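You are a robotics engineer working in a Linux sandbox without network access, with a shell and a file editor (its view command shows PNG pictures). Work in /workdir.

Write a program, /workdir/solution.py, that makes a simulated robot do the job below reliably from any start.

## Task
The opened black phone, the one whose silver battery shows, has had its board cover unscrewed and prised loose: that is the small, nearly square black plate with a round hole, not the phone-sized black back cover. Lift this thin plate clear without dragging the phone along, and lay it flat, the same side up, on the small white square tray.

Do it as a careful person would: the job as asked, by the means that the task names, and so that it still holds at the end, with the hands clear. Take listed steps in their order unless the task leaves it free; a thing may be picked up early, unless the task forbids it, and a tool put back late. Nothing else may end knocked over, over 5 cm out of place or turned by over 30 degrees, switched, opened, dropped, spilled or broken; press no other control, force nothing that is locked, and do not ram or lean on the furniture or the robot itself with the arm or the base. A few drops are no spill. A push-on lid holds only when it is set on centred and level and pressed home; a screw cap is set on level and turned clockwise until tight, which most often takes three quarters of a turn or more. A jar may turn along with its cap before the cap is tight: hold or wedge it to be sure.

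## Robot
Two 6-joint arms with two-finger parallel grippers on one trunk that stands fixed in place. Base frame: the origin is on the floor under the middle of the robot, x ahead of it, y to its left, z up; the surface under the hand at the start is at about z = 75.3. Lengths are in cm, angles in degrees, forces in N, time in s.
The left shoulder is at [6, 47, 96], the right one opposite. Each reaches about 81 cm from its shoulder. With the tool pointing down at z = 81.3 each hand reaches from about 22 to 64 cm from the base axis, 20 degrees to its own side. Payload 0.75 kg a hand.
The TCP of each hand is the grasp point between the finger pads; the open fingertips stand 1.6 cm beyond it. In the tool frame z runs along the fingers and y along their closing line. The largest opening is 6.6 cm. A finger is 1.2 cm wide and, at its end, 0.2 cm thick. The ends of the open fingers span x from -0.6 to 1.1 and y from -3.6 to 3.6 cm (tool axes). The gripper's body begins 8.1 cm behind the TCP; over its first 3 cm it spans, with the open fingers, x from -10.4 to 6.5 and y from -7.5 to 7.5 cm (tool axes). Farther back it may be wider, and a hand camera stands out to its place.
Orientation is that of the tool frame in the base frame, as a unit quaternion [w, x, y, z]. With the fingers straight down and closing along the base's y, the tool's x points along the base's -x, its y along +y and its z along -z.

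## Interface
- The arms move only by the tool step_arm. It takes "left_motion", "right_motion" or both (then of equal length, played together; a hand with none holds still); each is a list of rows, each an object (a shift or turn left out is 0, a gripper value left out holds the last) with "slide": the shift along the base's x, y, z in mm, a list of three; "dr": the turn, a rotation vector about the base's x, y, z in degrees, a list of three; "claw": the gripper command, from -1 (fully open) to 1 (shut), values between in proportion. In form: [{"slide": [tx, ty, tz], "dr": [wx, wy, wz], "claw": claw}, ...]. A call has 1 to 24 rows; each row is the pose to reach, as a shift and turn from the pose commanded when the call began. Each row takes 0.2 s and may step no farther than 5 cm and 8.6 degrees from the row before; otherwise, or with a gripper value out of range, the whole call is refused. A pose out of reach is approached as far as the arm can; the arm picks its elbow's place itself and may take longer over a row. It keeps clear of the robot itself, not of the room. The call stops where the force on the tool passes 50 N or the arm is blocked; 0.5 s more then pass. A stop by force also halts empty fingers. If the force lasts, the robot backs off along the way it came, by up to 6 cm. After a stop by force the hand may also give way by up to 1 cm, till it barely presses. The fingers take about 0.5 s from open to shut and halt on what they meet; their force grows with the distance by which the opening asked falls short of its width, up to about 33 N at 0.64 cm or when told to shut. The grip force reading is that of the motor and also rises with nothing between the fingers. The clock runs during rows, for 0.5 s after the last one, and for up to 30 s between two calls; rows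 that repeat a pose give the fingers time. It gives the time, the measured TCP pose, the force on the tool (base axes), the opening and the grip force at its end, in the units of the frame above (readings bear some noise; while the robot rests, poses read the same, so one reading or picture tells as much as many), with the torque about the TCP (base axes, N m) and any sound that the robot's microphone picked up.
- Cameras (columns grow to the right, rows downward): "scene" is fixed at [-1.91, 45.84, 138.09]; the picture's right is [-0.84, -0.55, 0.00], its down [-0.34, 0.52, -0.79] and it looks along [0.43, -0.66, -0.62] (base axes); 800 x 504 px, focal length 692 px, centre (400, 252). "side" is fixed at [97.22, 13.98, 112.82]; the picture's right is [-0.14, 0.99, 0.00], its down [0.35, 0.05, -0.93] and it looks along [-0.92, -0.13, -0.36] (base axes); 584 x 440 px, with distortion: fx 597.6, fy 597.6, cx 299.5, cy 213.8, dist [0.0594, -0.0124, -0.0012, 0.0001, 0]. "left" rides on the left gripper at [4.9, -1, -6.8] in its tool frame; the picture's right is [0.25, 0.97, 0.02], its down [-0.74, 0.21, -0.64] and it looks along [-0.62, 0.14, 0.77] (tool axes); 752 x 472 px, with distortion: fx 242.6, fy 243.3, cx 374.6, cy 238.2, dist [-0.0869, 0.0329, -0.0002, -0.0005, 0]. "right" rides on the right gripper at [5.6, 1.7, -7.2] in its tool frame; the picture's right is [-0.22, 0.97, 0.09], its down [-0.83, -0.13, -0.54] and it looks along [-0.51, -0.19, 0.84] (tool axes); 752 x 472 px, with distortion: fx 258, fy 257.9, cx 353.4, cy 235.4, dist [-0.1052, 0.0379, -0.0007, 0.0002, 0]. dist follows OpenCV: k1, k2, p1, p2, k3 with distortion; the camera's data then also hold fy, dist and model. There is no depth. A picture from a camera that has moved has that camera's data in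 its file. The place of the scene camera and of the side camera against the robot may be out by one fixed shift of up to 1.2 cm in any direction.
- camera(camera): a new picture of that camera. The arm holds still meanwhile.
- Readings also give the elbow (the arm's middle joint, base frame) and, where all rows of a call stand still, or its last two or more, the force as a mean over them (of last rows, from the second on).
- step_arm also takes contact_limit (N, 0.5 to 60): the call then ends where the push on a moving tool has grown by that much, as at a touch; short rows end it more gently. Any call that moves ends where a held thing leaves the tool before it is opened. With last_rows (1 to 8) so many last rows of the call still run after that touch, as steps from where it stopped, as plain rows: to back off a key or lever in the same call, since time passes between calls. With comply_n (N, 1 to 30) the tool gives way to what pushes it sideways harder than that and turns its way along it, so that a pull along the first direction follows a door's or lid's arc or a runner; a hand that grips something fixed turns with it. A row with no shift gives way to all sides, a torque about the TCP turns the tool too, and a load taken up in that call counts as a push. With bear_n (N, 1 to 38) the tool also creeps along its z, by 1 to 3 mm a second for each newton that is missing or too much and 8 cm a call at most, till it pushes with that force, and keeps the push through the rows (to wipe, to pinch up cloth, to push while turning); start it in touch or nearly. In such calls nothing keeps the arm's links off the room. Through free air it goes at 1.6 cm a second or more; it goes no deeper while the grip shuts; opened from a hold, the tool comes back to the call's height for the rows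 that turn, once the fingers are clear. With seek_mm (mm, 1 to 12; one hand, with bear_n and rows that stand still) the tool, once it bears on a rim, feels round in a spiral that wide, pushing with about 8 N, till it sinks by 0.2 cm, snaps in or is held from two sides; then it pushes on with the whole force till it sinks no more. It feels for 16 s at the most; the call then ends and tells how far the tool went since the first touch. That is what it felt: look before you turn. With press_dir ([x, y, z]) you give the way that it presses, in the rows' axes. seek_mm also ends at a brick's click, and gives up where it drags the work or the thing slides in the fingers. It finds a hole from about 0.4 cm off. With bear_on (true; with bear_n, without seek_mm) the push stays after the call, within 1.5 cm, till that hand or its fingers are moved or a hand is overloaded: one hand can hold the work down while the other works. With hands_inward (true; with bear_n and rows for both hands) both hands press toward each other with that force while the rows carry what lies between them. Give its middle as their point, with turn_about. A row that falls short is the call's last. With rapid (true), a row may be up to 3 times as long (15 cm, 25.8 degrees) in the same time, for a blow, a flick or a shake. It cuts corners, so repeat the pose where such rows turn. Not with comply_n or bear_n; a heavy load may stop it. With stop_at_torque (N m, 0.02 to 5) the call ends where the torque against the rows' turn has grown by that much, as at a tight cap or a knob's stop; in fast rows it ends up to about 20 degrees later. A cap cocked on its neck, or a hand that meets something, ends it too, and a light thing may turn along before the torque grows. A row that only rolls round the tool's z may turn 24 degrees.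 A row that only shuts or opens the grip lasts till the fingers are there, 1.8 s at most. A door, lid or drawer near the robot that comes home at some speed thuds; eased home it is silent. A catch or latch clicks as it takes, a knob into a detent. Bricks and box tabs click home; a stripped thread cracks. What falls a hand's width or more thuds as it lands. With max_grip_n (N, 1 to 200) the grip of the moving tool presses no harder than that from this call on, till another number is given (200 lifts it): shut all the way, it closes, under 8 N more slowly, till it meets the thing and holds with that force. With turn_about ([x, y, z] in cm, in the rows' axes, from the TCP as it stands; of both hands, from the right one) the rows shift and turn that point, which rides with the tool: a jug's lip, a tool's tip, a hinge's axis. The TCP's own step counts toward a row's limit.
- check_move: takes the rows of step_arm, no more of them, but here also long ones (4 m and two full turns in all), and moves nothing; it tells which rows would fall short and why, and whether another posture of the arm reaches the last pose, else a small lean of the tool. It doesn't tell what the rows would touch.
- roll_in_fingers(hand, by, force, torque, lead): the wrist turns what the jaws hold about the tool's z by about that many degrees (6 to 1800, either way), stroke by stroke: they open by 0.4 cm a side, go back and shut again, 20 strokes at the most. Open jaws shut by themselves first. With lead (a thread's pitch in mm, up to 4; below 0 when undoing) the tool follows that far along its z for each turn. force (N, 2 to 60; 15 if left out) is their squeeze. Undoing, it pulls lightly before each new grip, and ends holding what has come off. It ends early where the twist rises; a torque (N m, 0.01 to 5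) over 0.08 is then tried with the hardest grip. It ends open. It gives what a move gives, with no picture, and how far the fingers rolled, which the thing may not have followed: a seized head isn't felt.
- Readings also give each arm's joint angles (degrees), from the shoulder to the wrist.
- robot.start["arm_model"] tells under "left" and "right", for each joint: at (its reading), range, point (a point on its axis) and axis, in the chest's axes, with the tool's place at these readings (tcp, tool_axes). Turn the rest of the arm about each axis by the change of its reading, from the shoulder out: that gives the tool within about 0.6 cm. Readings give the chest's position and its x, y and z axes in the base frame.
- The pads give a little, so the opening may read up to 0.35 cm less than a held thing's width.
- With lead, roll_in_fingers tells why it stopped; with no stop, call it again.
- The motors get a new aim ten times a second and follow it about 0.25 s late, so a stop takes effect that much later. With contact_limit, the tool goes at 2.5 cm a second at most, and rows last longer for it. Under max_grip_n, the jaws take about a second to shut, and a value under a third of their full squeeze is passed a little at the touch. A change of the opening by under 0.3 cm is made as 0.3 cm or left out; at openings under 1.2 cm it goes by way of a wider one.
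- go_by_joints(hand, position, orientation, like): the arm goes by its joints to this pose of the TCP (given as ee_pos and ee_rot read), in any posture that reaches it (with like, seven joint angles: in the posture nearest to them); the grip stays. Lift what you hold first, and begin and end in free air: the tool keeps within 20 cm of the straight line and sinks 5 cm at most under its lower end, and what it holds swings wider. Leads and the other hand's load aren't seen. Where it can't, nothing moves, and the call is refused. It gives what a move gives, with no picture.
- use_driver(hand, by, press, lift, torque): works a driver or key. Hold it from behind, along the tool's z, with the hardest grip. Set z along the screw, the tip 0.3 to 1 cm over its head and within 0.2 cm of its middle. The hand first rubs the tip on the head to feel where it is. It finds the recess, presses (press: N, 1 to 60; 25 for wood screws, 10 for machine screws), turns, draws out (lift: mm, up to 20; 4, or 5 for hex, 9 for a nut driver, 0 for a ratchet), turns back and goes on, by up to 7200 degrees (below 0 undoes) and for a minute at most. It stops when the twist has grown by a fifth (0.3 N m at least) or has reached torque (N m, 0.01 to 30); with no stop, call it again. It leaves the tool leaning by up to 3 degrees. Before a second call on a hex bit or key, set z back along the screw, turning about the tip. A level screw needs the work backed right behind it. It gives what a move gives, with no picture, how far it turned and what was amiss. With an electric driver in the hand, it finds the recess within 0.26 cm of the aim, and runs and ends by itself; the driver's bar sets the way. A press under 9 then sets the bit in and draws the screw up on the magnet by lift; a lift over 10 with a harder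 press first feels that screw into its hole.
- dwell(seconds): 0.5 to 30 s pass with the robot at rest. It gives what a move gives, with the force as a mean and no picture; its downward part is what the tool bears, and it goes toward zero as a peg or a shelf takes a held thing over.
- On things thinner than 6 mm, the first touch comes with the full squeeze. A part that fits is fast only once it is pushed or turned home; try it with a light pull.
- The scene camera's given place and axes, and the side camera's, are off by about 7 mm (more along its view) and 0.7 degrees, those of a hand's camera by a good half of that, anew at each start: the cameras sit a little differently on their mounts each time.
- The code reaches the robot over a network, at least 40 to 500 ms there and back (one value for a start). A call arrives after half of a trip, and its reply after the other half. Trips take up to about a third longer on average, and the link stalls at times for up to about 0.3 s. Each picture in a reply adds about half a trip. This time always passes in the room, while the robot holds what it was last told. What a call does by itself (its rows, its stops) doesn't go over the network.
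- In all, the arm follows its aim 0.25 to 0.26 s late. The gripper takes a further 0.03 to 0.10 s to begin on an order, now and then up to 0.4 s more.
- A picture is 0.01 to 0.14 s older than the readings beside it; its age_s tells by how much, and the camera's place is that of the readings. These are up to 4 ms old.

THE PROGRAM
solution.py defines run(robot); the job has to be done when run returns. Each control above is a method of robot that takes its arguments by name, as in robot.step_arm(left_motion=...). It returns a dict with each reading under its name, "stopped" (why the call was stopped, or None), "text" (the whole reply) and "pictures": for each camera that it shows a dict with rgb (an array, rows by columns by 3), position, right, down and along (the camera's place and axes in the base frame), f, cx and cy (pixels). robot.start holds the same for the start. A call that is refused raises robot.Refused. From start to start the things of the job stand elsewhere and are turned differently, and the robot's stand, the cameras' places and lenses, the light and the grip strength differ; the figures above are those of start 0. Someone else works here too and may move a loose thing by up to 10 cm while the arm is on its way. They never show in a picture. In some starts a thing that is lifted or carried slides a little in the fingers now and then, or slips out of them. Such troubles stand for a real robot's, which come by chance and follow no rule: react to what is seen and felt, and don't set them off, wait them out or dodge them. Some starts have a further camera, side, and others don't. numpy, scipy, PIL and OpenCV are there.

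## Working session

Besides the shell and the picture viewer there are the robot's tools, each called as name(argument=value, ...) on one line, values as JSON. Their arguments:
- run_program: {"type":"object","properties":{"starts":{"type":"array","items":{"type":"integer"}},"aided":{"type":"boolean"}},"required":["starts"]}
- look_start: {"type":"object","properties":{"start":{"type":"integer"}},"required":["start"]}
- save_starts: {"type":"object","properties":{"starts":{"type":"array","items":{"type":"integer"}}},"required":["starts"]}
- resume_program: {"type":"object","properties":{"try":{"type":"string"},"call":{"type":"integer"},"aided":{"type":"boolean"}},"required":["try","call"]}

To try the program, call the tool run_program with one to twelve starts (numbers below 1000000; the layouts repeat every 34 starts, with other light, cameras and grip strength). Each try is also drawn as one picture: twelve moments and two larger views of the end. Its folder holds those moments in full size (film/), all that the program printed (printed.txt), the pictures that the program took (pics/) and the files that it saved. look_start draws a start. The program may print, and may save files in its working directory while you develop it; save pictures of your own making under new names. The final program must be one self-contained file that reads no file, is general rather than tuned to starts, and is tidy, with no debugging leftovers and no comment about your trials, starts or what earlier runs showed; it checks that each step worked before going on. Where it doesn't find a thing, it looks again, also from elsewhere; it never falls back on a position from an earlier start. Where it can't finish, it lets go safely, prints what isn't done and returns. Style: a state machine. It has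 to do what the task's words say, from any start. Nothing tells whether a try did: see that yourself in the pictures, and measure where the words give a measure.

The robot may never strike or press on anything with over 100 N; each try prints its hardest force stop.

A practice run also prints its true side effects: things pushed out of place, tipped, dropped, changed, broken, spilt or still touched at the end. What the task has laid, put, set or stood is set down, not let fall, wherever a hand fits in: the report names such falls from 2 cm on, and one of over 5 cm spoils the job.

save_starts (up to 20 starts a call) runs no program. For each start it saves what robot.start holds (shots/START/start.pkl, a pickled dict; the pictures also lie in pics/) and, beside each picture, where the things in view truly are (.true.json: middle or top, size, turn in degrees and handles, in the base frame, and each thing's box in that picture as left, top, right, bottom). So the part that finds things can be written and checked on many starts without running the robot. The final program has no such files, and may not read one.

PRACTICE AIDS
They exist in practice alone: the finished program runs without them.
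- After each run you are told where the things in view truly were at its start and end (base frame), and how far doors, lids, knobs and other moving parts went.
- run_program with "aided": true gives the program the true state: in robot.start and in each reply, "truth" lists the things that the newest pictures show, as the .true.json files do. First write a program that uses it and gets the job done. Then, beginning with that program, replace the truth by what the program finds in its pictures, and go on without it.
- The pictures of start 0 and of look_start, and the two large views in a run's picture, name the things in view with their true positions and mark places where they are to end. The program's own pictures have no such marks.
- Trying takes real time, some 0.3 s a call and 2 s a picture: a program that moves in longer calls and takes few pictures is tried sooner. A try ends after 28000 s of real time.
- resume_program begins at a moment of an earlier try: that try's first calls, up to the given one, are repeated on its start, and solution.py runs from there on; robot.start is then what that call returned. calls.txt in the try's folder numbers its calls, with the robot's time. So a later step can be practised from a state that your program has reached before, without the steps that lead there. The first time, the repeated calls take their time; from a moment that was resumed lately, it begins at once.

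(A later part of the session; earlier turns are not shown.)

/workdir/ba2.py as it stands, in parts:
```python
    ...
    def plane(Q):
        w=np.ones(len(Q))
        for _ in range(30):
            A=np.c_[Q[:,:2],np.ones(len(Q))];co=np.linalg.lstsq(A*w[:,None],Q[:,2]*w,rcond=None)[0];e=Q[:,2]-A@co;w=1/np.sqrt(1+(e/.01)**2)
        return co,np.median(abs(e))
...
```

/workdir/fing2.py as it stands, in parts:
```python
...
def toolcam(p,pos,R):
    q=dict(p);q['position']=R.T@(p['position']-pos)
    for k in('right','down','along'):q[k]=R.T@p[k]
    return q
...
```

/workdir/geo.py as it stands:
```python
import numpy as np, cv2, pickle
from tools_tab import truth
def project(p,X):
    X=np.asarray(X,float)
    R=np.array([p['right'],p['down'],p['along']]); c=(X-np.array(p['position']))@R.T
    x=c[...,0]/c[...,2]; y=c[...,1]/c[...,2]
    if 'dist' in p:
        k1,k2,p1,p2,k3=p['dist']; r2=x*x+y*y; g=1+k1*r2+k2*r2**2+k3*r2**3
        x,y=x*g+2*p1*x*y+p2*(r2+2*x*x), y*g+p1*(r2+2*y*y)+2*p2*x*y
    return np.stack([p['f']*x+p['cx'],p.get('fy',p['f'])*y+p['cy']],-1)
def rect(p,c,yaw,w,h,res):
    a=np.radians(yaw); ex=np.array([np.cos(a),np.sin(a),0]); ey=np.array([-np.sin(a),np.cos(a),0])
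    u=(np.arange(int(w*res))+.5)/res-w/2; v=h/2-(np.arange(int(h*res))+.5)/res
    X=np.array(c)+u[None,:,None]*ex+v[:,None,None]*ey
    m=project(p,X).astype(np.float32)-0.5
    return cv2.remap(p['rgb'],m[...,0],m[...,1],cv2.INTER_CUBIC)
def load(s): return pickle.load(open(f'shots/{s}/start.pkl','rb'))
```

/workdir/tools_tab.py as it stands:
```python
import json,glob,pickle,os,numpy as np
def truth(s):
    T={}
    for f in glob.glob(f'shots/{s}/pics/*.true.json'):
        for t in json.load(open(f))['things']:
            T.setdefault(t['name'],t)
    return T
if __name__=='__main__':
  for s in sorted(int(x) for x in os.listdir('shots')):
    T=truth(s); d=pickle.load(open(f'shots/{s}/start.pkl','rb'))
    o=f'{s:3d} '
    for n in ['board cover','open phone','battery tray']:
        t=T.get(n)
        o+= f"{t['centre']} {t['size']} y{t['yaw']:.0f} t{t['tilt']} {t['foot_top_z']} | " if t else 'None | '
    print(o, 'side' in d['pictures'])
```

```bash
mkdir -p /workdir/src && cd /workdir && cat > src/a_head.py <<'E'
"""Lift the loose board cover off the opened phone and lay it on the white tray.

The plate is pinched across its short side with the very ends of the fingers.
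The arm's readings are too coarse for that, so every fine move is steered by the
hand camera, which sees fingertips, plate, battery and tray in the same picture.
The hand leans about its closing line as far as the arm's reach demands.

Lengths are in cm and angles in degrees. A pose is a 4 x 4 matrix.
"""
import itertools

import cv2
import numpy as np
from numpy.linalg import inv, norm
from scipy.ndimage import map_coordinates, maximum_filter
from scipy.optimize import least_squares
from scipy.spatial.transform import Rotation

UP = np.array([0.0, 0.0, 1.0])
DESK_GUESS = 75.3                 # only where the search begins; the cameras measure the height
PLATE_SIZE = (6.72, 5.25)
PLATE_THICKNESS = 0.12
LABEL_SIZE = (5.2, 6.05)          # the silver face of the battery
LABEL_BESIDE_PLATE = (-0.5, -6.15)
TRAY_SIZE = (7.8, 8.9)

# What shows on the plate's upper face, in the plate's frame (the battery lies toward -y):
# x, y, z, half size, and shapes (x offset, y offset, width, height or None if round, brightness).
SCREW_HOLE = [(0, 0, 0.38, None, 0.45), (0, 0, 0.22, None, 0.1)]
MARKS = [
    (-0.12, -1.36, 0.02, 0.8, [(0, 0, 1.27, None, 1), (-0.66, 0, 0.2, 0.45, 1),
                               (0.03, 0, 0.52, 0.48, 0.25), (0.03, -0.07, 0.48, 0.32, 0.85)]),
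    (-2.07, -1.24, 0.05, 0.33, [(0, 0, 0.41, 0.32, 0.9)]),
    (-1.50, -1.52, 0.04, 0.48, [(0, 0, 0.35, 0.76, 0.65)]),
    (-2.18, 2.23, 0.0, 0.36, [(x, 0, 0.15, 0.41, 0.8) for x in (-0.12, 0.12)]),
    (1.92, 2.24, 0.0, 0.45, [(x, 0, 0.15, 0.41, 0.8) for x in (-0.25, 0, 0.25)]),
    (0.28, 1.57, 0.0, 0.25, [(0, 0, 0.2, None, 0.7)]),
    (0.76, -2.26, 0.0, 0.3, [(0, 0.09, 0.15, 0.17, 0.5), (0, -0.07, 0.3, 0.17, 0.5)]),
    (-2.06, 0.76, 0.06, 0.48, [(0, 0, 0.82, None, 0.1), (0, 0, 0.6, None, 0.38)]),
    (-2.06, -0.32, 0.06, 0.38, [(0, 0, 0.62, None, 0.1), (0, 0, 0.47, None, 0.42)]),
    (-2.79, 2.26, 0.0, 0.28, SCREW_HOLE),
    (0.37, 2.26, 0.0, 0.28, SCREW_HOLE),
    (2.75, 2.26, 0.0, 0.28, SCREW_HOLE),
    (2.75, 0.44, 0.0, 0.28, SCREW_HOLE),
    (2.96, -2.30, 0.0, 0.28, SCREW_HOLE),
    (0.18, -2.30, 0.0, 0.28, SCREW_HOLE),
    (-2.98, -2.30, 0.0, 0.28, SCREW_HOLE),
    (-2.99, 0.42, 0.0, 0.28, SCREW_HOLE),
]
RING = np.array(MARKS[0][:2])
BLACK = 0.22

TIP_X = (0.88, -0.18)             # the corners of a fingertip, in the tool frame
TIP_Z = 1.6
E
cat > src/b_vision.py <<'E'


# ---------------------------------------------------------------- geometry

def frame(rotation=np.eye(3), origin=(0, 0, 0)):
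    pose = np.eye(4)
    pose[:3, :3], pose[:3, 3] = rotation, origin
    return pose


def turn(vector):
    return Rotation.from_rotvec(vector, degrees=True).as_matrix()


def turn_vector(rotation):
    return Rotation.from_matrix(rotation[:3, :3]).as_rotvec(degrees=True)


def flat(x, y, z=0.0, yaw=0.0):
    return frame(turn(UP * yaw), (x, y, z))


def apply(pose, points):
    return np.asarray(points, float) @ pose[:3, :3].T + pose[:3, 3]


def unit(vectors):
    return vectors / norm(vectors, axis=-1, keepdims=True)


def yaw_of(pose):
    return np.degrees(np.arctan2(pose[1, 0], pose[0, 0]))


def tilt_of(pose):
    return np.degrees(np.arccos(np.clip(pose[2, 2], -1, 1)))


def wrap(angle, period=360.0):
    return (angle + period / 2) % period - period / 2


def grid(half_x, half_y, per_cm):
    """Points of the plane z = 0, rows along y and columns along x."""
    nx, ny = round(half_x * per_cm), round(half_y * per_cm)
    x, y = np.meshgrid(np.arange(-nx, nx + 1), np.arange(-ny, ny + 1))
    return np.stack([x, y, 0 * x], -1) / per_cm


# ---------------------------------------------------------------- vision

def blur(image, sigma):
    return cv2.GaussianBlur(np.float32(image), (0, 0), sigma)


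def sample(image, pixels):
    """The image at these (column, row) places; NaN outside it."""
    return map_coordinates(image, [pixels[..., 1], pixels[..., 0]], order=1, cval=np.nan)


def peaks(score, spacing, count):
    """(row, column) of the highest local maxima."""
    spots = np.argwhere((score == maximum_filter(score, spacing)) & (score > 0))
    return spots[np.argsort(-score[tuple(spots.T)])[:count]]


class View:
    """One picture and its camera. Points are given in the frame that `pose` is given in."""

    def __init__(self, picture, reference=np.eye(4)):
        self.grey = np.float32(picture["rgb"]).mean(2)
        axes = np.array([picture["right"], picture["down"], picture["along"]]).T
        self.pose = inv(reference) @ frame(Rotation.from_matrix(axes).as_matrix(), picture["position"])
        self.focal = np.array([picture["f"], picture.get("fy", picture["f"])])
        self.centre = np.array([picture["cx"], picture["cy"]]) - 0.5
        self.distortion = picture.get("dist", (0, 0, 0, 0, 0))

    def pixels(self, points):
        seen = apply(inv(self.pose), points)
        depth = np.maximum(seen[..., 2], 1e-3)
        x, y = seen[..., 0] / depth, seen[..., 1] / depth
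        k1, k2, p1, p2, k3 = self.distortion
        r2 = x * x + y * y
        radial = 1 + r2 * (k1 + r2 * (k2 + r2 * k3))
        bent = np.stack([x * radial + 2 * p1 * x * y + p2 * (r2 + 2 * x * x),
                         y * radial + p1 * (r2 + 2 * y * y) + 2 * p2 * x * y], -1)
        in_lens = r2 < 2 * np.sum((self.centre / self.focal) ** 2)
        return np.where(in_lens[..., None], bent * self.focal + self.centre, -99.0)

    def pixels_per_cm(self, point):
        return self.focal[0] / max(apply(inv(self.pose), point)[2], 3.0)

    def top_view(self, plane, half_x, half_y, per_cm):
        """The picture redrawn as seen square on to a plane; NaN where it shows nothing."""
        shrink = self.pixels_per_cm(plane[:3, 3]) / per_cm
        smooth = blur(self.grey, np.clip(0.4 * shrink, 0.3, 2.0))
        return sample(smooth, self.pixels(apply(plane, grid(half_x, half_y, per_cm))))


def draw_plate(points, on_phone=False):
    """How bright the plate, and the battery beside it, are at points of the plate's frame."""
    shapes = [(x + dx, y + dy, *rest) for x, y, _, _, parts in MARKS for dx, dy, *rest in parts]
    if on_phone:
        shapes.append((*LABEL_BESIDE_PLATE, *LABEL_SIZE, 1))
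    image = np.full(points.shape[:-1], BLACK, np.float32)
    pixel = points[0, 1, 0] - points[0, 0, 0]
    for x, y, width, height, brightness in shapes:
        dx, dy = abs(points[..., 0] - x), abs(points[..., 1] - y)
        inside = width / 2 - np.hypot(dx, dy) if height is None else np.minimum(width / 2 - dx, height / 2 - dy)
        image += np.clip(0.5 + inside / pixel, 0, 1) * (brightness - image)
    return image


def search_plate(view, plane, reach, on_phone):
    """Rough poses of the plate within reach of the plane's origin, as (score, pose), best first."""
    per_cm = 8
    top = view.top_view(plane, reach, reach, per_cm)
    filled = np.nan_to_num(top, nan=255.0)
    radius = norm(grid(1.2, 1.2, per_cm), axis=-1)
    ring, around = [cv2.filter2D(filled, -1, np.float32(mask / mask.sum()))
                    for mask in (radius < 0.55, (radius > 0.85) & (radius < 1.2))]
    points = grid(3.1, 3.9, per_cm) + (0, -1.5, 0) if on_phone else grid(3.1, 2.45, per_cm)
    pattern = blur(draw_plate(points, on_phone), 1.5)[::2, ::2].ravel()
    offsets = (points[::2, ::2, :2] - RING).reshape(-1, 2)
    trials = list(itertools.product(range(0, 360, 5), (0.9, 1.0, 1.1)))
    spread = np.array([offsets @ turn(UP * yaw)[:2, :2].T * size * per_cm for yaw, size in trials])
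    smooth, found = blur(top, 1.1), []
    for row, column in peaks((ring - 1.4 * around) / (ring + 30), 9, 25):
        seen = sample(smooth, spread + (column, row))
        shown = np.isfinite(seen)
        count = shown.sum(1, keepdims=True) + 1e-6
        a, b = [(v - (v * shown).sum(1, keepdims=True) / count) * shown for v in (np.nan_to_num(seen), pattern)]
        score = (a * b).sum(1) / (norm(a, axis=1) * norm(b, axis=1) + 1e-6) * (shown.mean(1) > 0.9)
        yaw, size = trials[score.argmax()]
        pose = plane @ flat(column / per_cm - reach, row / per_cm - reach, 0, yaw)
        found.append((score.max(), pose @ flat(*-RING), size))
    return sorted(found, key=lambda item: -item[0])


def solve_pose(pose, misfit, up, slack):
    """The pose near `pose` with the least pixel misfit and a z within about `slack` degrees of `up`."""
    def moved(change):
        return pose @ frame(turn(10 * change[3:]), change[:3])

    def residuals(change):
        trial = moved(change)
        error = misfit(trial).ravel()
        softened = np.sign(error) * np.sqrt(np.log1p((error / 0.4) ** 2))
        return np.r_[softened, np.degrees(np.cross(trial[:3, 2], up)) / slack, change[:3] / 5]

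    return moved(least_squares(residuals, np.zeros(6), max_nfev=40).x)


def fit_plate(view, pose, up=UP, slack=4.0):
    """The plate's exact pose from the marks on its face, or None if too few of them match."""
    per_cm, half = 30, 4.5
    drawing = draw_plate(grid(half, half, per_cm))
    for play in (15, 7, 4):
        sharpness = view.pixels_per_cm(pose[:3, 3])
        pattern = blur(drawing, 0.9 * per_cm / sharpness)
        top = np.nan_to_num(view.top_view(pose, half, half, per_cm))
        marks, seen = [], []
        for x, y, z, size, _ in MARKS:
            column, row, n = round((x + half) * per_cm), round((y + half) * per_cm), round(size * per_cm)
            match = cv2.matchTemplate(
                top[row - n - play:row + n + play + 1, column - n - play:column + n + play + 1],
                pattern[row - n:row + n + 1, column - n:column + n + 1], cv2.TM_CCOEFF_NORMED)
            _, best, _, (i, j) = cv2.minMaxLoc(match)
            if best > 0.6 and 0 < i < 2 * play and 0 < j < 2 * play:
                di, dj = [(c - a) / (2 * (2 * b - a - c) + 1e-9)
                          for a, b, c in (match[j, i - 1:i + 2], match[j - 1:j + 2, i])]
                marks.append((x, y, z))
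                seen.append((x + (i + di - play) / per_cm, y + (j + dj - play) / per_cm, 0))
        if len(marks) < 6:
            return None
        seen = view.pixels(apply(pose, seen))
        pose = solve_pose(pose, lambda trial: view.pixels(apply(trial, marks)) - seen, up, slack)
    agreeing = norm(view.pixels(apply(pose, marks)) - seen, axis=1) < 1.2
    fit_plate.info = (marks, seen, agreeing)
    return pose if agreeing.sum() >= 7 else None


def search_rectangle(view, plane, reach, size):
    """Rough poses of a bright rectangle on a darker ground, as (score, pose), best first."""
    per_cm = 4
    top = view.top_view(plane, reach, reach, per_cm)
    if np.isnan(top).all():
        return []
    top = np.nan_to_num(top, nan=np.nanmedian(top))
    points = grid(7.5, 7.5, per_cm)
    yaws, scores = range(0, 180, 6), []
    for yaw in yaws:
        beyond = np.max(abs(points @ turn(UP * yaw))[..., :2] - np.array(size) / 2, axis=-1)
        face, border = [np.float32(mask / mask.sum()) for mask in (beyond < -0.3, (beyond > 0.2) & (beyond < 0.9))]
        rim = np.float32((beyond < -0.2) & (beyond > -0.9))
        mean, ground = cv2.filter2D(top, -1, face), cv2.filter2D(top, -1, border)
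        uneven = np.sqrt(np.maximum(cv2.filter2D(top * top, -1, face) - mean * mean, 0))
        scores.append((cv2.filter2D(top, -1, rim / rim.sum()) - ground - 0.7 * uneven) / (mean + 40))
    best, which = np.max(scores, 0), np.argmax(scores, 0)
    return [(best[row, column],
             plane @ flat(column / per_cm - reach, row / per_cm - reach, 0, yaws[which[row, column]]))
            for row, column in peaks(best, 4 * per_cm, 4)]


def find_edges(view, image, points, outward, play, either_way=False):
    """The sharpest fall in brightness within `play` cm of each point, going outward.

    Gives its pixel, the unit direction of the search in the picture, and the brightness before and after it.
    """
    start = view.pixels(points)
    way = view.pixels(points + 0.01 * outward) - start + 1e-9
    limit = np.clip(norm(way, axis=1) * 100 * play, 2.5, 30)
    way, steps = unit(way), np.arange(-33, 33.01, 0.25)
    profile = sample(image, start[:, None] + steps[:, None] * way[:, None])
    fall = np.nan_to_num(np.roll(profile, 3, 1) - np.roll(profile, -3, 1))
    fall = abs(fall) if either_way else fall
    index = np.where(abs(steps) <= limit[:, None], fall, -1e9).argmax(1)
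    rows = np.arange(len(start))
    near = index[:, None] + np.arange(-6, 7)
    weight = np.maximum(fall[rows[:, None], near] - 0.5 * fall[rows, index][:, None], 1e-6)
    offset = (weight * steps[near]).sum(1) / weight.sum(1)
    before, after = np.nan_to_num([profile[rows, index - 9], profile[rows, index + 9]])
    return start + offset[:, None] * way, before * (after > 0), after * (before > 0)


def across(view, points, along):
    """Unit normals, in the picture, of the lines that run through the points in these directions."""
    way = unit(view.pixels(points + 0.01 * along) - view.pixels(points) + 1e-9)
    return np.stack([way[:, 1], -way[:, 0]], -1)


def fit_rectangle(view, pose, size, plays, up=UP, slack=4.0):
    """The exact pose of a bright rectangle, and the share of each of its sides that shows."""
    outward = np.repeat([[1.0, 0, 0], [-1, 0, 0], [0, 1, 0], [0, -1, 0]], 24, axis=0)
    along = np.cross(UP, outward)
    outline = (outward + along * np.tile(np.linspace(-0.86, 0.86, 24), 4)[:, None]) * (*size, 0) / 2
    image = blur(view.grey, 0.6)
    for play in plays:
        points = apply(pose, outline)
        edge, inner, outer = find_edges(view, image, points, outward @ pose[:3, :3].T, play)
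        normal = across(view, points, along @ pose[:3, :3].T)
        clear = (inner > 1.3 * outer + 10) & (inner > 0.55 * np.percentile(inner, 85))
        if clear.sum() < 20:
            return pose, np.zeros(4)

        def misfit(trial):
            return ((view.pixels(apply(trial, outline)) - edge) * normal).sum(1) * clear

        pose = solve_pose(pose, misfit, up, slack)
    return pose, (clear & (abs(misfit(pose)) < 0.8)).reshape(4, -1).mean(1)


def finger_outline(opening):
    """Points on the outline of both fingers' ends and its direction there, in the tool frame."""
    points, along = [], []
    for side in (-1, 1):
        near, far = [np.array([x, side * opening / 2, TIP_Z]) for x in TIP_X]
        for corner, way, steps in ((near, far - near, np.linspace(0.2, 0.8, 12)),
                                   (far, (-0.327, 0.084 * side, -1), np.linspace(0.25, 3, 20)),
                                   (near, (0.172, 0.515 * side, -1), np.linspace(0.2, 1.5, 16))):
            points += [corner + step * np.array(way) for step in steps]
            along += [way] * len(steps)
    return np.array(points), unit(np.array(along))


def fit_fingers(views, opening):
    """Where the fingers show against where they are read, as a pose in the tool frame, or None.

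    The views are of one hand camera, in the tool frame, with the jaws at the same opening.
    """
    points, along = finger_outline(opening)
    camera = views[0]
    normal = across(camera, points, along)
    sight = unit((0, 0, TIP_Z) - camera.pose[:3, 3])
    aside = unit(np.cross((0, 1, 0), sight))
    steps = np.arange(-1, 1.01, 0.05)
    shifts = np.array(list(itertools.product(steps, steps, np.arange(-1.5, 1.51, 0.15))))
    shifts = shifts @ np.array([aside, np.cross(sight, aside), sight])
    places = np.rint(camera.pixels(points + shifts[:, None])).astype(int)
    columns, rows = np.moveaxis(np.clip(places, 0, np.array(camera.grey.shape[::-1]) - 1), -1, 0)
    images, score = [blur(view.grey, 0.9) for view in views], 0
    for image in images:
        down, right = [slope[rows, columns] for slope in np.gradient(image)]
        step = abs(right * normal[:, 0] + down * normal[:, 1])
        score = score + (step / (step + 2 * abs(right * normal[:, 1] - down * normal[:, 0]) + 2)).mean(1)
    rough = points + shifts[score.argmax()]
    sideways = unit(np.cross(along, rough - camera.pose[:3, 3]))
    edge, before, after = map(np.array, zip(*[find_edges(camera, image, rough, sideways, 0.08, True)
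                                              for image in images]))
    clear = abs(before - after) > 8

    def offset(change):
        return frame(turn(change[3:]), change[:3])

    def misfit(change):
        return ((camera.pixels(apply(offset(change), points)) - edge) * normal).sum(-1) * clear

    change = least_squares(lambda c: np.r_[misfit(c).ravel(), 2 * c[3:]], np.r_[shifts[score.argmax()], 0, 0, 0],
                           loss="soft_l1", f_scale=0.4).x
    shown = (clear & (abs(misfit(change)) < 0.8)).any(0).reshape(2, -1).mean(1)
    fit_fingers.info = (change, shown)
    return offset(change) if shown.min() > 0.7 else None
E
cat > build.sh <<'E'
cat /workdir/src/*.py > /workdir/core.py
E
sh build.sh; cat > t_marks.py <<'E'
from core import *
import core,pickle
np.set_printoptions(precision=3,suppress=True,linewidth=200)
L=pickle.load(open('runs/004_start17/log.pkl','rb'))[:19]
poses,X=pickle.load(open('poses1.pkl','rb'))
P0=frame(turn([-.72,0,0])@turn([0,0,.3]),(513.5/120-4,3.6-405/120,.097))
obs={}
for i in [0,1,2,3,4,5,6,8,9,11,12,13,14,15,16,18]:
    v=View(L[i]['pic']);v.pose=inv(frame(Rotation.from_rotvec(poses[i,:3]).as_matrix(),poses[i,3:]))
    p=fit_plate(v,P0)
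    lb,sh=fit_rectangle(v,P0@flat(*LABEL_BESIDE_PLATE,-.17),LABEL_SIZE,(.3,.1))
    if p is None: print(i,None);continue
    m,s,a=fit_plate.info;e=inv(P0)@p
    print(i,len(m),a.sum(),e[:3,3],turn_vector(e),'label',lb[:3,3],turn_vector(lb),sh.round(1))
    for mm,ss in zip(m,s): obs.setdefault(mm,[]).append((v,ss))
for mk in MARKS:
    o=obs.get(mk[:3],[])
    r=least_squares(lambda x:np.concatenate([v.pixels(apply(P0,x))-s for v,s in o]),mk[:3],loss='soft_l1',f_scale=.3)
    print(mk[:3],r.x,len(o),np.sqrt((r.fun**2).mean()).round(2))
print(inv(P0)@lb)
E
python3 t_marks.py
```

```text
0 16 16 [ 0.002  0.001 -0.013] [-0.07   0.387 -0.066] label [-0.192 -5.96   0.03 ] [-0.185 -0.196  0.37 ] [1.  0.8 1.  0.3]
1 16 16 [-0.001  0.003 -0.   ] [ 0.15   0.428 -0.039] label [-0.193 -5.971  0.011] [-0.34   0.196  0.34 ] [1.  0.5 1.  0.8]
2 13 13 [-0.002 -0.001  0.023] [-0.883  0.215 -0.04 ] label [-0.193 -5.971  0.019] [-0.089  0.197  0.394] [1. 1. 1. 1.]
3 16 16 [ 0.    -0.015  0.041] [-0.455  0.28   0.071] label [-0.194 -5.972 -0.018] [-0.22   0.482  0.337] [1.  1.  0.9 1. ]
4 10 10 [0.001 0.002 0.034] [-0.478 -0.032  0.049] label [-0.155 -5.962  0.077] [0.949 0.766 0.196] [0.  1.  0.8 1. ]
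5 11 10 [0.002 0.004 0.007] [ 0.172  0.378 -0.047] label [-0.189 -5.954  0.038] [-0.288  0.239  0.42 ] [1. 1. 1. 1.]
6 12 11 [-0.001  0.005 -0.001] [-0.125  0.223  0.018] label [-0.192 -5.977  0.006] [-0.116 -0.098  0.486] [0.6 1.  1.  0.9]
8 9 8 [0.002 0.005 0.026] [ 0.367  0.466 -0.149] label [-0.191 -5.982 -0.005] [-0.384 -0.056  0.416] [1.  1.  1.  0.7]
9 12 11 [-0.003  0.01   0.022] [ 0.045  0.148 -0.019] label [-0.191 -5.986 -0.004] [-0.492 -0.177  0.514] [1. 1. 1. 1.]
11 9 9 [-0.004  0.018  0.031] [0.186 0.025 0.009] label [-0.193 -5.989  0.002] [-0.361 -0.122  0.401] [1. 1. 1. 1.]
12 7 7 [ 0.023  0.    -0.13 ] [ 0.58  -1.575  0.228] label [-0.186 -5.977 -0.007] [-0.191  0.185  0.372] [1.  0.8 0.9 0.8]
13 9 8 [ 0.002  0.003 -0.018] [-0.209 -0.335  0.076] label [-0.21  -5.966  0.032] [ 0.355 -0.172  0.502] [1.  0.  0.5 0.4]
14 8 8 [ 0.002  0.005 -0.009] [-0.297 -0.201  0.029] label [-0.198 -5.975 -0.011] [ 0.374 -0.578  0.429] [1.  0.  0.5 0.3]
15 16 16 [-0.002  0.003 -0.001] [-0.458  0.4    0.074] label [-0.191 -5.976 -0.002] [0.31  0.102 0.344] [1. 1. 1. 1.]
16 15 15 [-0.006  0.005 -0.004] [0.004 0.262 0.006] label [-0.194 -5.972  0.003] [-0.06   0.213  0.353] [0.8 1.  1.  1. ]
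18 16 16 [ 0.004  0.004 -0.014] [-0.109  0.044  0.01 ] label [-0.208 -5.966  0.022] [-0.033  0.202  0.305] [1. 1. 1. 1.]
(-0.12, -1.36, 0.02) [-0.118 -1.36   0.024] 16 0.12
(-2.07, -1.24, 0.05) [-2.075 -1.237  0.044] 13 0.04
(-1.5, -1.52, 0.04) [-1.514 -1.513  0.044] 13 0.07
(-2.18, 2.23, 0.0) [-2.181  2.234  0.013] 10 0.08
(1.92, 2.24, 0.0) [1.912 2.229 0.007] 10 0.08
(0.28, 1.57, 0.0) [ 0.274  1.57  -0.009] 12 0.08
(0.76, -2.26, 0.0) [ 0.759 -2.214  0.002] 15 0.07
(-2.06, 0.76, 0.06) [-2.058  0.772  0.053] 9 0.16
(-2.06, -0.32, 0.06) [-2.054 -0.32   0.059] 13 0.24
(-2.79, 2.26, 0.0) [-2.803  2.26  -0.01 ] 9 0.13
(0.37, 2.26, 0.0) [ 0.368  2.268 -0.018] 6 0.27
(2.75, 2.26, 0.0) [ 2.754  2.27  -0.021] 9 0.1
(2.75, 0.44, 0.0) [ 2.762  0.435 -0.024] 10 0.15
(2.96, -2.3, 0.0) [ 2.961 -2.293  0.005] 13 0.22
(0.18, -2.3, 0.0) [ 0.179 -2.296  0.007] 15 0.1
(-2.98, -2.3, 0.0) [-2.989 -2.3    0.012] 12 0.09
(-2.99, 0.42, 0.0) [-2.998  0.427 -0.001] 10 0.09
[[ 1.    -0.     0.003 -0.52 ]
 [ 0.     1.    -0.012 -6.187]
 [-0.003  0.012  1.    -0.153]
 [ 0.     0.     0.     1.   ]]
```

```bash
cd /workdir && python3 - <<'E'
s=open('src/a_head.py').read()
for a,b in [("(-0.5, -6.15)","(-0.5, -6.19)"),("(-2.07, -1.24, 0.05","(-2.075, -1.24, 0.04"),("(-1.50, -1.52, 0.04","(-1.515, -1.515, 0.04"),("(1.92, 2.24, 0.0","(1.91, 2.23, 0.02"),("(-2.18, 2.23, 0.0,","(-2.18, 2.23, 0.02,"),("(0.28, 1.57","(0.275, 1.57"),("(0.76, -2.26","(0.76, -2.215"),("(-2.06, 0.76, 0.06","(-2.06, 0.77, 0.055"),("(-2.06, -0.32, 0.06","(-2.06, -0.32, 0.055"),("(-2.79, 2.26","(-2.80, 2.265"),("(0.37, 2.26,","(0.37, 2.265,"),("(2.75, 2.26","(2.755, 2.265"),("(2.75, 0.44","(2.76, 0.43"),("(-2.98, -2.30","(-2.99, -2.30"),("(-2.99, 0.42","(-3.0, 0.43")]:
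    assert a in s,a; s=s.replace(a,b)
open('src/a_head.py','w').write(s)
E
sh build.sh; cat > t_coarse.py <<'E'
from core import *
from geo import load,truth
import time,sys
np.set_printoptions(precision=1,suppress=True,linewidth=200)
t0=time.time()
for s in range(int(sys.argv[1]),int(sys.argv[2])):
    d=load(s);T=truth(s);o=f'{s:2d} '
    for cam in ('scene','side'):
        if cam not in d['pictures']: continue
        v=View(d['pictures'][cam]);pl=flat(35,-15,DESK_GUESS)
        r=search_plate(v,pl,75,True);c=T['board cover']
        good=[x[0] for x in r if norm(x[1][:2,3]-c['centre'][:2])<5 and abs(wrap(yaw_of(x[1])-c['yaw']))<10];bad=[x[0] for x in r if x[0] not in good]
        o+=f"{cam} plate {max(good+[0]):.2f}/{max(bad+[0]):.2f} "
        r=search_rectangle(v,pl,75,TRAY_SIZE);c=T['battery tray']
        good=[x[0] for x in r if norm(x[1][:2,3]-c['centre'][:2])<5];bad=[x[0] for x in r if x[0] not in good]
        o+=f"tray {max(good+[0]):.2f}/{max(bad+[0]):.2f} {wrap(yaw_of(r[0][1])-c['yaw'],180):4.0f} | "
    print(o)
print(time.time()-t0)
E
python3 t_coarse.py 0 40
```

```text
 0 scene plate 0.97/0.84 tray 0.43/0.30    1 | side plate 0.97/0.80 tray 0.46/0.31    1 | 
 1 scene plate 0.97/0.81 tray 0.48/0.27   -3 | side plate 0.98/0.76 tray 0.39/0.22    3 | 
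 2 scene plate 0.97/0.82 tray 0.45/0.34    3 | side plate 0.96/0.80 tray 0.38/0.28    3 | 
 3 scene plate 0.97/0.77 tray 0.38/0.30    1 | side plate 0.98/0.86 tray 0.43/0.21    1 | 
 4 scene plate 0.97/0.80 tray 0.28/0.17    0 | side plate 0.98/0.83 tray 0.34/0.22    0 | 
 5 scene plate 0.98/0.80 tray 0.48/0.26    1 | side plate 0.97/0.79 tray 0.42/0.21    1 | 
 6 scene plate 0.97/0.86 tray 0.46/0.45    0 | side plate 0.97/0.85 tray 0.41/0.31    0 | 
 7 scene plate 0.96/0.78 tray 0.30/0.31   21 | side plate 0.97/0.78 tray 0.32/0.18    3 | 
 8 scene plate 0.97/0.81 tray 0.51/0.31    2 | side plate 0.96/0.79 tray 0.42/0.28    2 | 
 9 scene plate 0.97/0.80 tray 0.31/0.26    2 | side plate 0.98/0.74 tray 0.37/0.31    2 | 
10 scene plate 0.98/0.81 tray 0.49/0.27    2 | side plate 0.97/0.80 tray 0.42/0.24    2 | 
11 scene plate 0.98/0.71 tray 0.47/0.27    2 | side plate 0.00/0.96 tray 0.35/0.24    2 | 
12 scene plate 0.98/0.79 tray 0.45/0.22    3 | side plate 0.98/0.75 tray 0.41/0.29    3 | 
13 scene plate 0.98/0.74 tray 0.30/0.21   -4 | side plate 0.98/0.79 tray 0.35/0.22    2 | 
14 scene plate 0.98/0.84 tray 0.49/0.25   -2 | side plate 0.98/0.80 tray 0.46/0.31   -2 | 
15 scene plate 0.98/0.82 tray 0.41/0.23   -3 | side plate 0.97/0.81 tray 0.43/0.20    3 | 
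16 scene plate 0.97/0.85 tray 0.44/0.28    0 | side plate 0.98/0.80 tray 0.42/0.30    0 | 
17 scene plate 0.98/0.67 tray 0.51/0.31    1 | side plate 0.96/0.82 tray 0.40/0.24    1 | 
18 scene plate 0.98/0.81 tray 0.41/0.35   -1 | side plate 0.97/0.65 tray 0.32/0.26   -1 | 
19 scene plate 0.97/0.80 tray 0.44/0.23    0 | side plate 0.98/0.85 tray 0.44/0.23    0 | 
20 scene plate 0.97/0.76 tray 0.39/0.25   -3 | side plate 0.98/0.81 tray 0.47/0.26   -3 | 
21 scene plate 0.97/0.83 tray 0.35/0.28   -2 | side plate 0.97/0.82 tray 0.34/0.20   -2 | 
22 scene plate 0.98/0.81 tray 0.44/0.35    2 | side plate 0.99/0.81 tray 0.43/0.28    2 | 
23 scene plate 0.98/0.82 tray 0.44/0.23    1 | side plate 0.97/0.78 tray 0.47/0.26    1 | 
24 scene plate 0.95/0.85 tray 0.40/0.27   -3 | side plate 0.98/0.78 tray 0.38/0.26    3 | 
25 scene plate 0.97/0.83 tray 0.43/0.28    2 | side plate 0.98/0.80 tray 0.44/0.27    2 | 
26 scene plate 0.00/0.81 tray 0.26/0.18    1 | side plate 0.96/0.79 tray 0.36/0.12    1 | 
27 scene plate 0.98/0.83 tray 0.48/0.34   -4 | side plate 0.97/0.78 tray 0.37/0.24   -4 | 
28 scene plate 0.97/0.85 tray 0.36/0.33    0 | side plate 0.98/0.83 tray 0.39/0.21    0 | 
29 scene plate 0.98/0.79 tray 0.49/0.30   -2 | side plate 0.99/0.81 tray 0.42/0.20   -2 | 
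30 scene plate 0.98/0.74 tray 0.41/0.28    3 | side plate 0.98/0.76 tray 0.35/0.12   -3 | 
31 scene plate 0.98/0.80 tray 0.47/0.31   -3 | side plate 0.00/0.98 tray 0.34/0.21   -3 | 
32 scene plate 0.99/0.84 tray 0.50/0.24    2 | side plate 0.98/0.80 tray 0.46/0.24    2 | 
33 scene plate 0.97/0.82 tray 0.47/0.23   -1 | side plate 0.97/0.77 tray 0.46/0.28   -1 | 
34 scene plate 0.98/0.83 tray 0.30/0.29    1 | side plate 0.00/0.98 tray 0.34/0.25    1 | 
35 scene plate 0.98/0.79 tray 0.47/0.46    3 | side plate 0.96/0.80 tray 0.41/0.26   -3 | 
36 scene plate 0.98/0.77 tray 0.46/0.33    3 | side plate 0.99/0.81 tray 0.42/0.33   -3 | 
37 scene plate 0.98/0.82 tray 0.42/0.25    1 | side plate 0.97/0.80 tray 0.39/0.28    1 | 
38 scene plate 0.98/0.79 tray 0.35/0.36   48 | side plate 0.97/0.76 tray 0.39/0.22    0 | 
39 scene plate 0.98/0.85 tray 0.40/0.28    1 | side plate 0.97/0.79 tray 0.36/0.26    1 | 
164.96363139152527
```

```bash
cd /workdir && cat > src/c_find.py <<'E'


def find_plate(view, plane, reach, on_phone, up=UP):
    """The plate's exact pose in a close view, or None."""
    for score, pose, size in search_plate(view, plane, reach, on_phone)[:3]:
        if score > 0.6:
            eye = view.pose[:3, 3]
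            pose = fit_plate(view, frame(pose[:3, :3], eye + (pose[:3, 3] - eye) / size), up)
            if pose is not None:
                return pose
    return None


def find_label(view, plate):
    """The pose of the battery's face next to this plate, or None if the plate lies elsewhere."""
    usual = plate @ flat(*LABEL_BESIDE_PLATE, -PLATE_THICKNESS)
    for guess in [usual] + [pose for _, pose in search_rectangle(view, plate, 12, LABEL_SIZE)[:2]]:
        pose, sides = fit_rectangle(view, guess, LABEL_SIZE, (0.45, 0.2, 0.1), plate[:3, 2], 2.0)
        if sides.min() > 0.15 and sides.mean() > 0.55 and abs((inv(pose) @ plate)[2, 3] - PLATE_THICKNESS) < 0.4:
            return pose
    return None


def find_tray(view, plane, reach):
    """The tray's pose, or None."""
    found = []
    for score, guess in search_rectangle(view, plane, reach, TRAY_SIZE):
        if score > 0.12:
            pose, sides = fit_rectangle(view, guess, TRAY_SIZE, (1.0, 0.4, 0.15), plane[:3, 2])
            distances = [norm(p[:3, 3] - view.pose[:3, 3]) for p in (pose, guess)]
            if sides.mean() > 0.55 and np.sort(sides)[1] > 0.3 and abs(np.log(distances[0] / distances[1])) < 0.16:
                found.append((sides.mean() + score, pose))
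    return max(found, key=lambda item: item[0])[1] if found else None
E
cat > src/d_arm.py <<'E'


# ---------------------------------------------------------------- the arms

class Arm:
    """One arm: its kinematics, its latest readings and its moves."""

    JOINTS = [0, 1, 3, 4, 5, 6]

    def __init__(self, robot, name):
        self.robot, self.name = robot, name
        model = robot.start["arm_model"][name]
        chest = frame(np.transpose(robot.start["chest axes"]), robot.start["chest position"])
        self.home = np.array(model["at"])[self.JOINTS]
        self.limits = np.array(model["range"])[self.JOINTS]
        self.pivots = apply(chest, model["point"])[self.JOINTS]
        self.axes = unit(np.array(model["axis"])[self.JOINTS] @ chest[:3, :3].T)
        self.home_pose = chest @ frame(np.transpose(model["tool_axes"]), model["tcp"])
        self.shoulder = self.pivots[1]
        self.full_opening = robot.start[name + "_grip_width"]
        self.read(robot.start)

    def read(self, reply):
        w, *xyz = reply[self.name + "_ee_rot"]
        self.pose = frame(Rotation.from_quat([*xyz, w]).as_matrix(), reply[self.name + "_ee_pos"])
        self.joints = np.array(reply[self.name + "_joint angles"])[self.JOINTS]
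        self.opening = reply[self.name + "_grip_width"]
        self.stopped = reply["stopped"]
        self.reply = reply

    def forward(self, joints):
        """The tool's pose and the Jacobian at these joint angles."""
        chain, axes, pivots = np.eye(4), [], []
        for rotation, axis, pivot in zip(turn(self.axes * (joints - self.home)[:, None]), self.axes, self.pivots):
            axes.append(chain[:3, :3] @ axis)
            pivots.append(apply(chain, pivot))
            chain = chain @ frame(rotation, pivot - rotation @ pivot)
        pose = chain @ self.home_pose
        return pose, np.vstack([np.cross(axes, pose[:3, 3] - np.array(pivots)).T, np.transpose(axes)])

    def inverse(self, pose, joints):
        """The joint angles for this pose that lie nearest to the given ones, or None."""
        weight = np.array([1, 1, 1, 20, 20, 20])
        for _ in range(40):
            reached, jacobian = self.forward(joints)
            error = weight * np.r_[pose[:3, 3] - reached[:3, 3], np.radians(turn_vector(pose @ inv(reached)))]
            if norm(error) < 0.02:
                return joints
            jacobian = weight[:, None] * jacobian
            step = np.degrees(np.linalg.solve(jacobian.T @ jacobian + 0.5 * np.eye(6), jacobian.T @ error))
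            joints = joints + step * min(1, 20 / abs(step).max())
        return None

    def play(self, poses, opening=None, **options):
        """Go through these poses, one a row. They are taken relative to the pose now read."""
        origin = self.pose
        for first in range(0, len(poses), 24):
            rows = []
            for pose in poses[first:first + 24]:
                row = {"slide": (10 * (pose[:3, 3] - origin[:3, 3])).tolist(),
                       "dr": turn_vector(pose @ inv(origin)).tolist()}
                if opening is not None:
                    row["claw"] = float(np.clip(1 - 2 * opening / self.full_opening, -1, 1))
                rows.append(row)
            self.read(self.robot.step_arm(**{self.name + "_motion": rows}, **options))
            if self.stopped:
                return
            origin = pose

    def move(self, goal, pace=1.0, **options):
        """Go straight to the goal, at most `pace` cm a row, and let the arm settle."""
        shift, spin = goal[:3, 3] - self.pose[:3, 3], turn_vector(goal @ inv(self.pose))
        rows = int(max(norm(shift) / pace, norm(spin) / 5)) + 1
        shares = np.r_[np.arange(1, rows + 1) / rows, 1]
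        self.play([frame(turn(s * spin) @ self.pose[:3, :3], self.pose[:3, 3] + s * shift) for s in shares], **options)

    def shift(self, by, pace=1.0, **options):
        self.move(flat(*by) @ self.pose, pace, **options)

    def jaws(self, opening, rows=3, **options):
        self.play([self.pose] * rows, opening, **options)
E
sh build.sh
cat > exp_head.txt <<'E'
import sys,pickle;sys.path.insert(0,'/workdir')
from core import *
import core
np.set_printoptions(precision=2,suppress=True,linewidth=200)
def grip_pose(flip,lean):
    R=turn(UP*flip)@np.diag([1.,-1,-1])@turn((0,lean,0))
    return frame(R,-R@(np.interp(lean,(-6,6),TIP_X),0,TIP_Z))
def level(n): return frame(Rotation.align_vectors([UP],[n])[0].as_matrix())
class X:
    def __init__(s,robot,h):
        s.r=robot;s.a=Arm(robot,h);s.fv=[View(robot.start['pictures'][h],s.a.pose)];s.off=np.eye(4);s.plate=None
    def pic(s,cal=False):
        p=s.r.camera(camera=s.a.name)['pictures'][s.a.name]
        if cal:
            s.fv.append(View(p,s.a.pose));o=fit_fingers(s.fv,s.a.opening);print('fingers',*fit_fingers.info)
            if o is not None:s.off=o
        return View(p)
    def see(s,tag,cal=False,on=True):
        v=s.pic(cal);p=fit_plate(v,s.plate,s.plate[:3,2])
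        if p is None:p=find_plate(v,s.plate,12,on)
        if p is None: print(tag,'NO PLATE');return
        s.plate=p;lb=find_label(v,p) if on else None
        if lb is None: s.sup=p@flat(0,0,-PLATE_THICKNESS)
        else:
            r=inv(lb)@p;s.sup=lb@flat(*r[:2,3],0,yaw_of(r))
        s.tool=s.a.pose@s.off;T=inv(s.sup)@s.tool
        tips=np.array([[apply(T,(x,sg*s.a.opening/2,TIP_Z)) for x in TIP_X] for sg in(-1,1)]);tips=np.array([t[t[:,2].argmin()] for t in tips]);tips=tips[np.argsort(tips[:,1])]
        s.tips=tips;r=inv(s.sup)@p;h=inv(s.tool)@p
        print(f"{tag} t{s.a.reply['clock']} bat",tips[0],'top',tips[1],'lean %.1f'%np.degrees(np.arcsin(T[2,0])),'| pl z%.2f'%r[2,3],turn_vector(r)[:2].round(1),'n',fit_plate.info[2].sum(),'lb',None if lb is None else (inv(p)@lb)[:2,3],'F',np.round(s.a.reply[s.a.name+'_contact_force']),'w',s.a.opening,s.a.reply[s.a.name+'_grip_force'],s.a.stopped or '')
    def servo(s,G,h,dy=0,roll=0):
        lv=level(s.sup[:3,2]);goal=lv@s.sup@frame(turn((roll,0,0)),(0,dy,h))@G;cur=lv@s.tool
        s.a.move(frame(goal[:3,:3]@cur[:3,:3].T@s.a.pose[:3,:3],s.a.pose[:3,3]+goal[:3,3]-cur[:3,3]),0.7)
E
cp exp_head.txt solution.py; cat >> solution.py <<'E'
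def run(robot):
    T={t['name']:t for t in robot.start['truth']}
    c=T['board cover'];P=flat(*c['centre'],c['yaw'])
    L=Arm(robot,'left');L.move(frame(L.pose[:3,:3],(32,47,105)),3)
    x=X(robot,'right');a=x.a;x.plate=P
    for lean in range(0,45):
        G=grip_pose(0,lean)
        if norm(apply(P@G,(0,0,-20))-a.shoulder)<58.7:break
    print('lean',lean)
    a.move(P@flat(-3,0,7)@G,2.5);x.see('hover',True);print(a.joints)
    x.servo(G,3);x.see('h3',True)
    a.jaws(6.0)
    for h in (1.5,1.0,0.7,0.5,0.4):
        x.servo(G,h,-.1,-.7);x.see(f'h{h}')
    print(a.joints)
    for i in range(5):
        a.shift((0,0,-.25));x.see('down')
    a.jaws(4.7,rows=6,max_grip_n=10);x.see('shut')
    for i in range(6):
        a.shift((0,0,.8));x.see('up')
    robot.camera(camera='scene')
E
```

```text
(no output)
```

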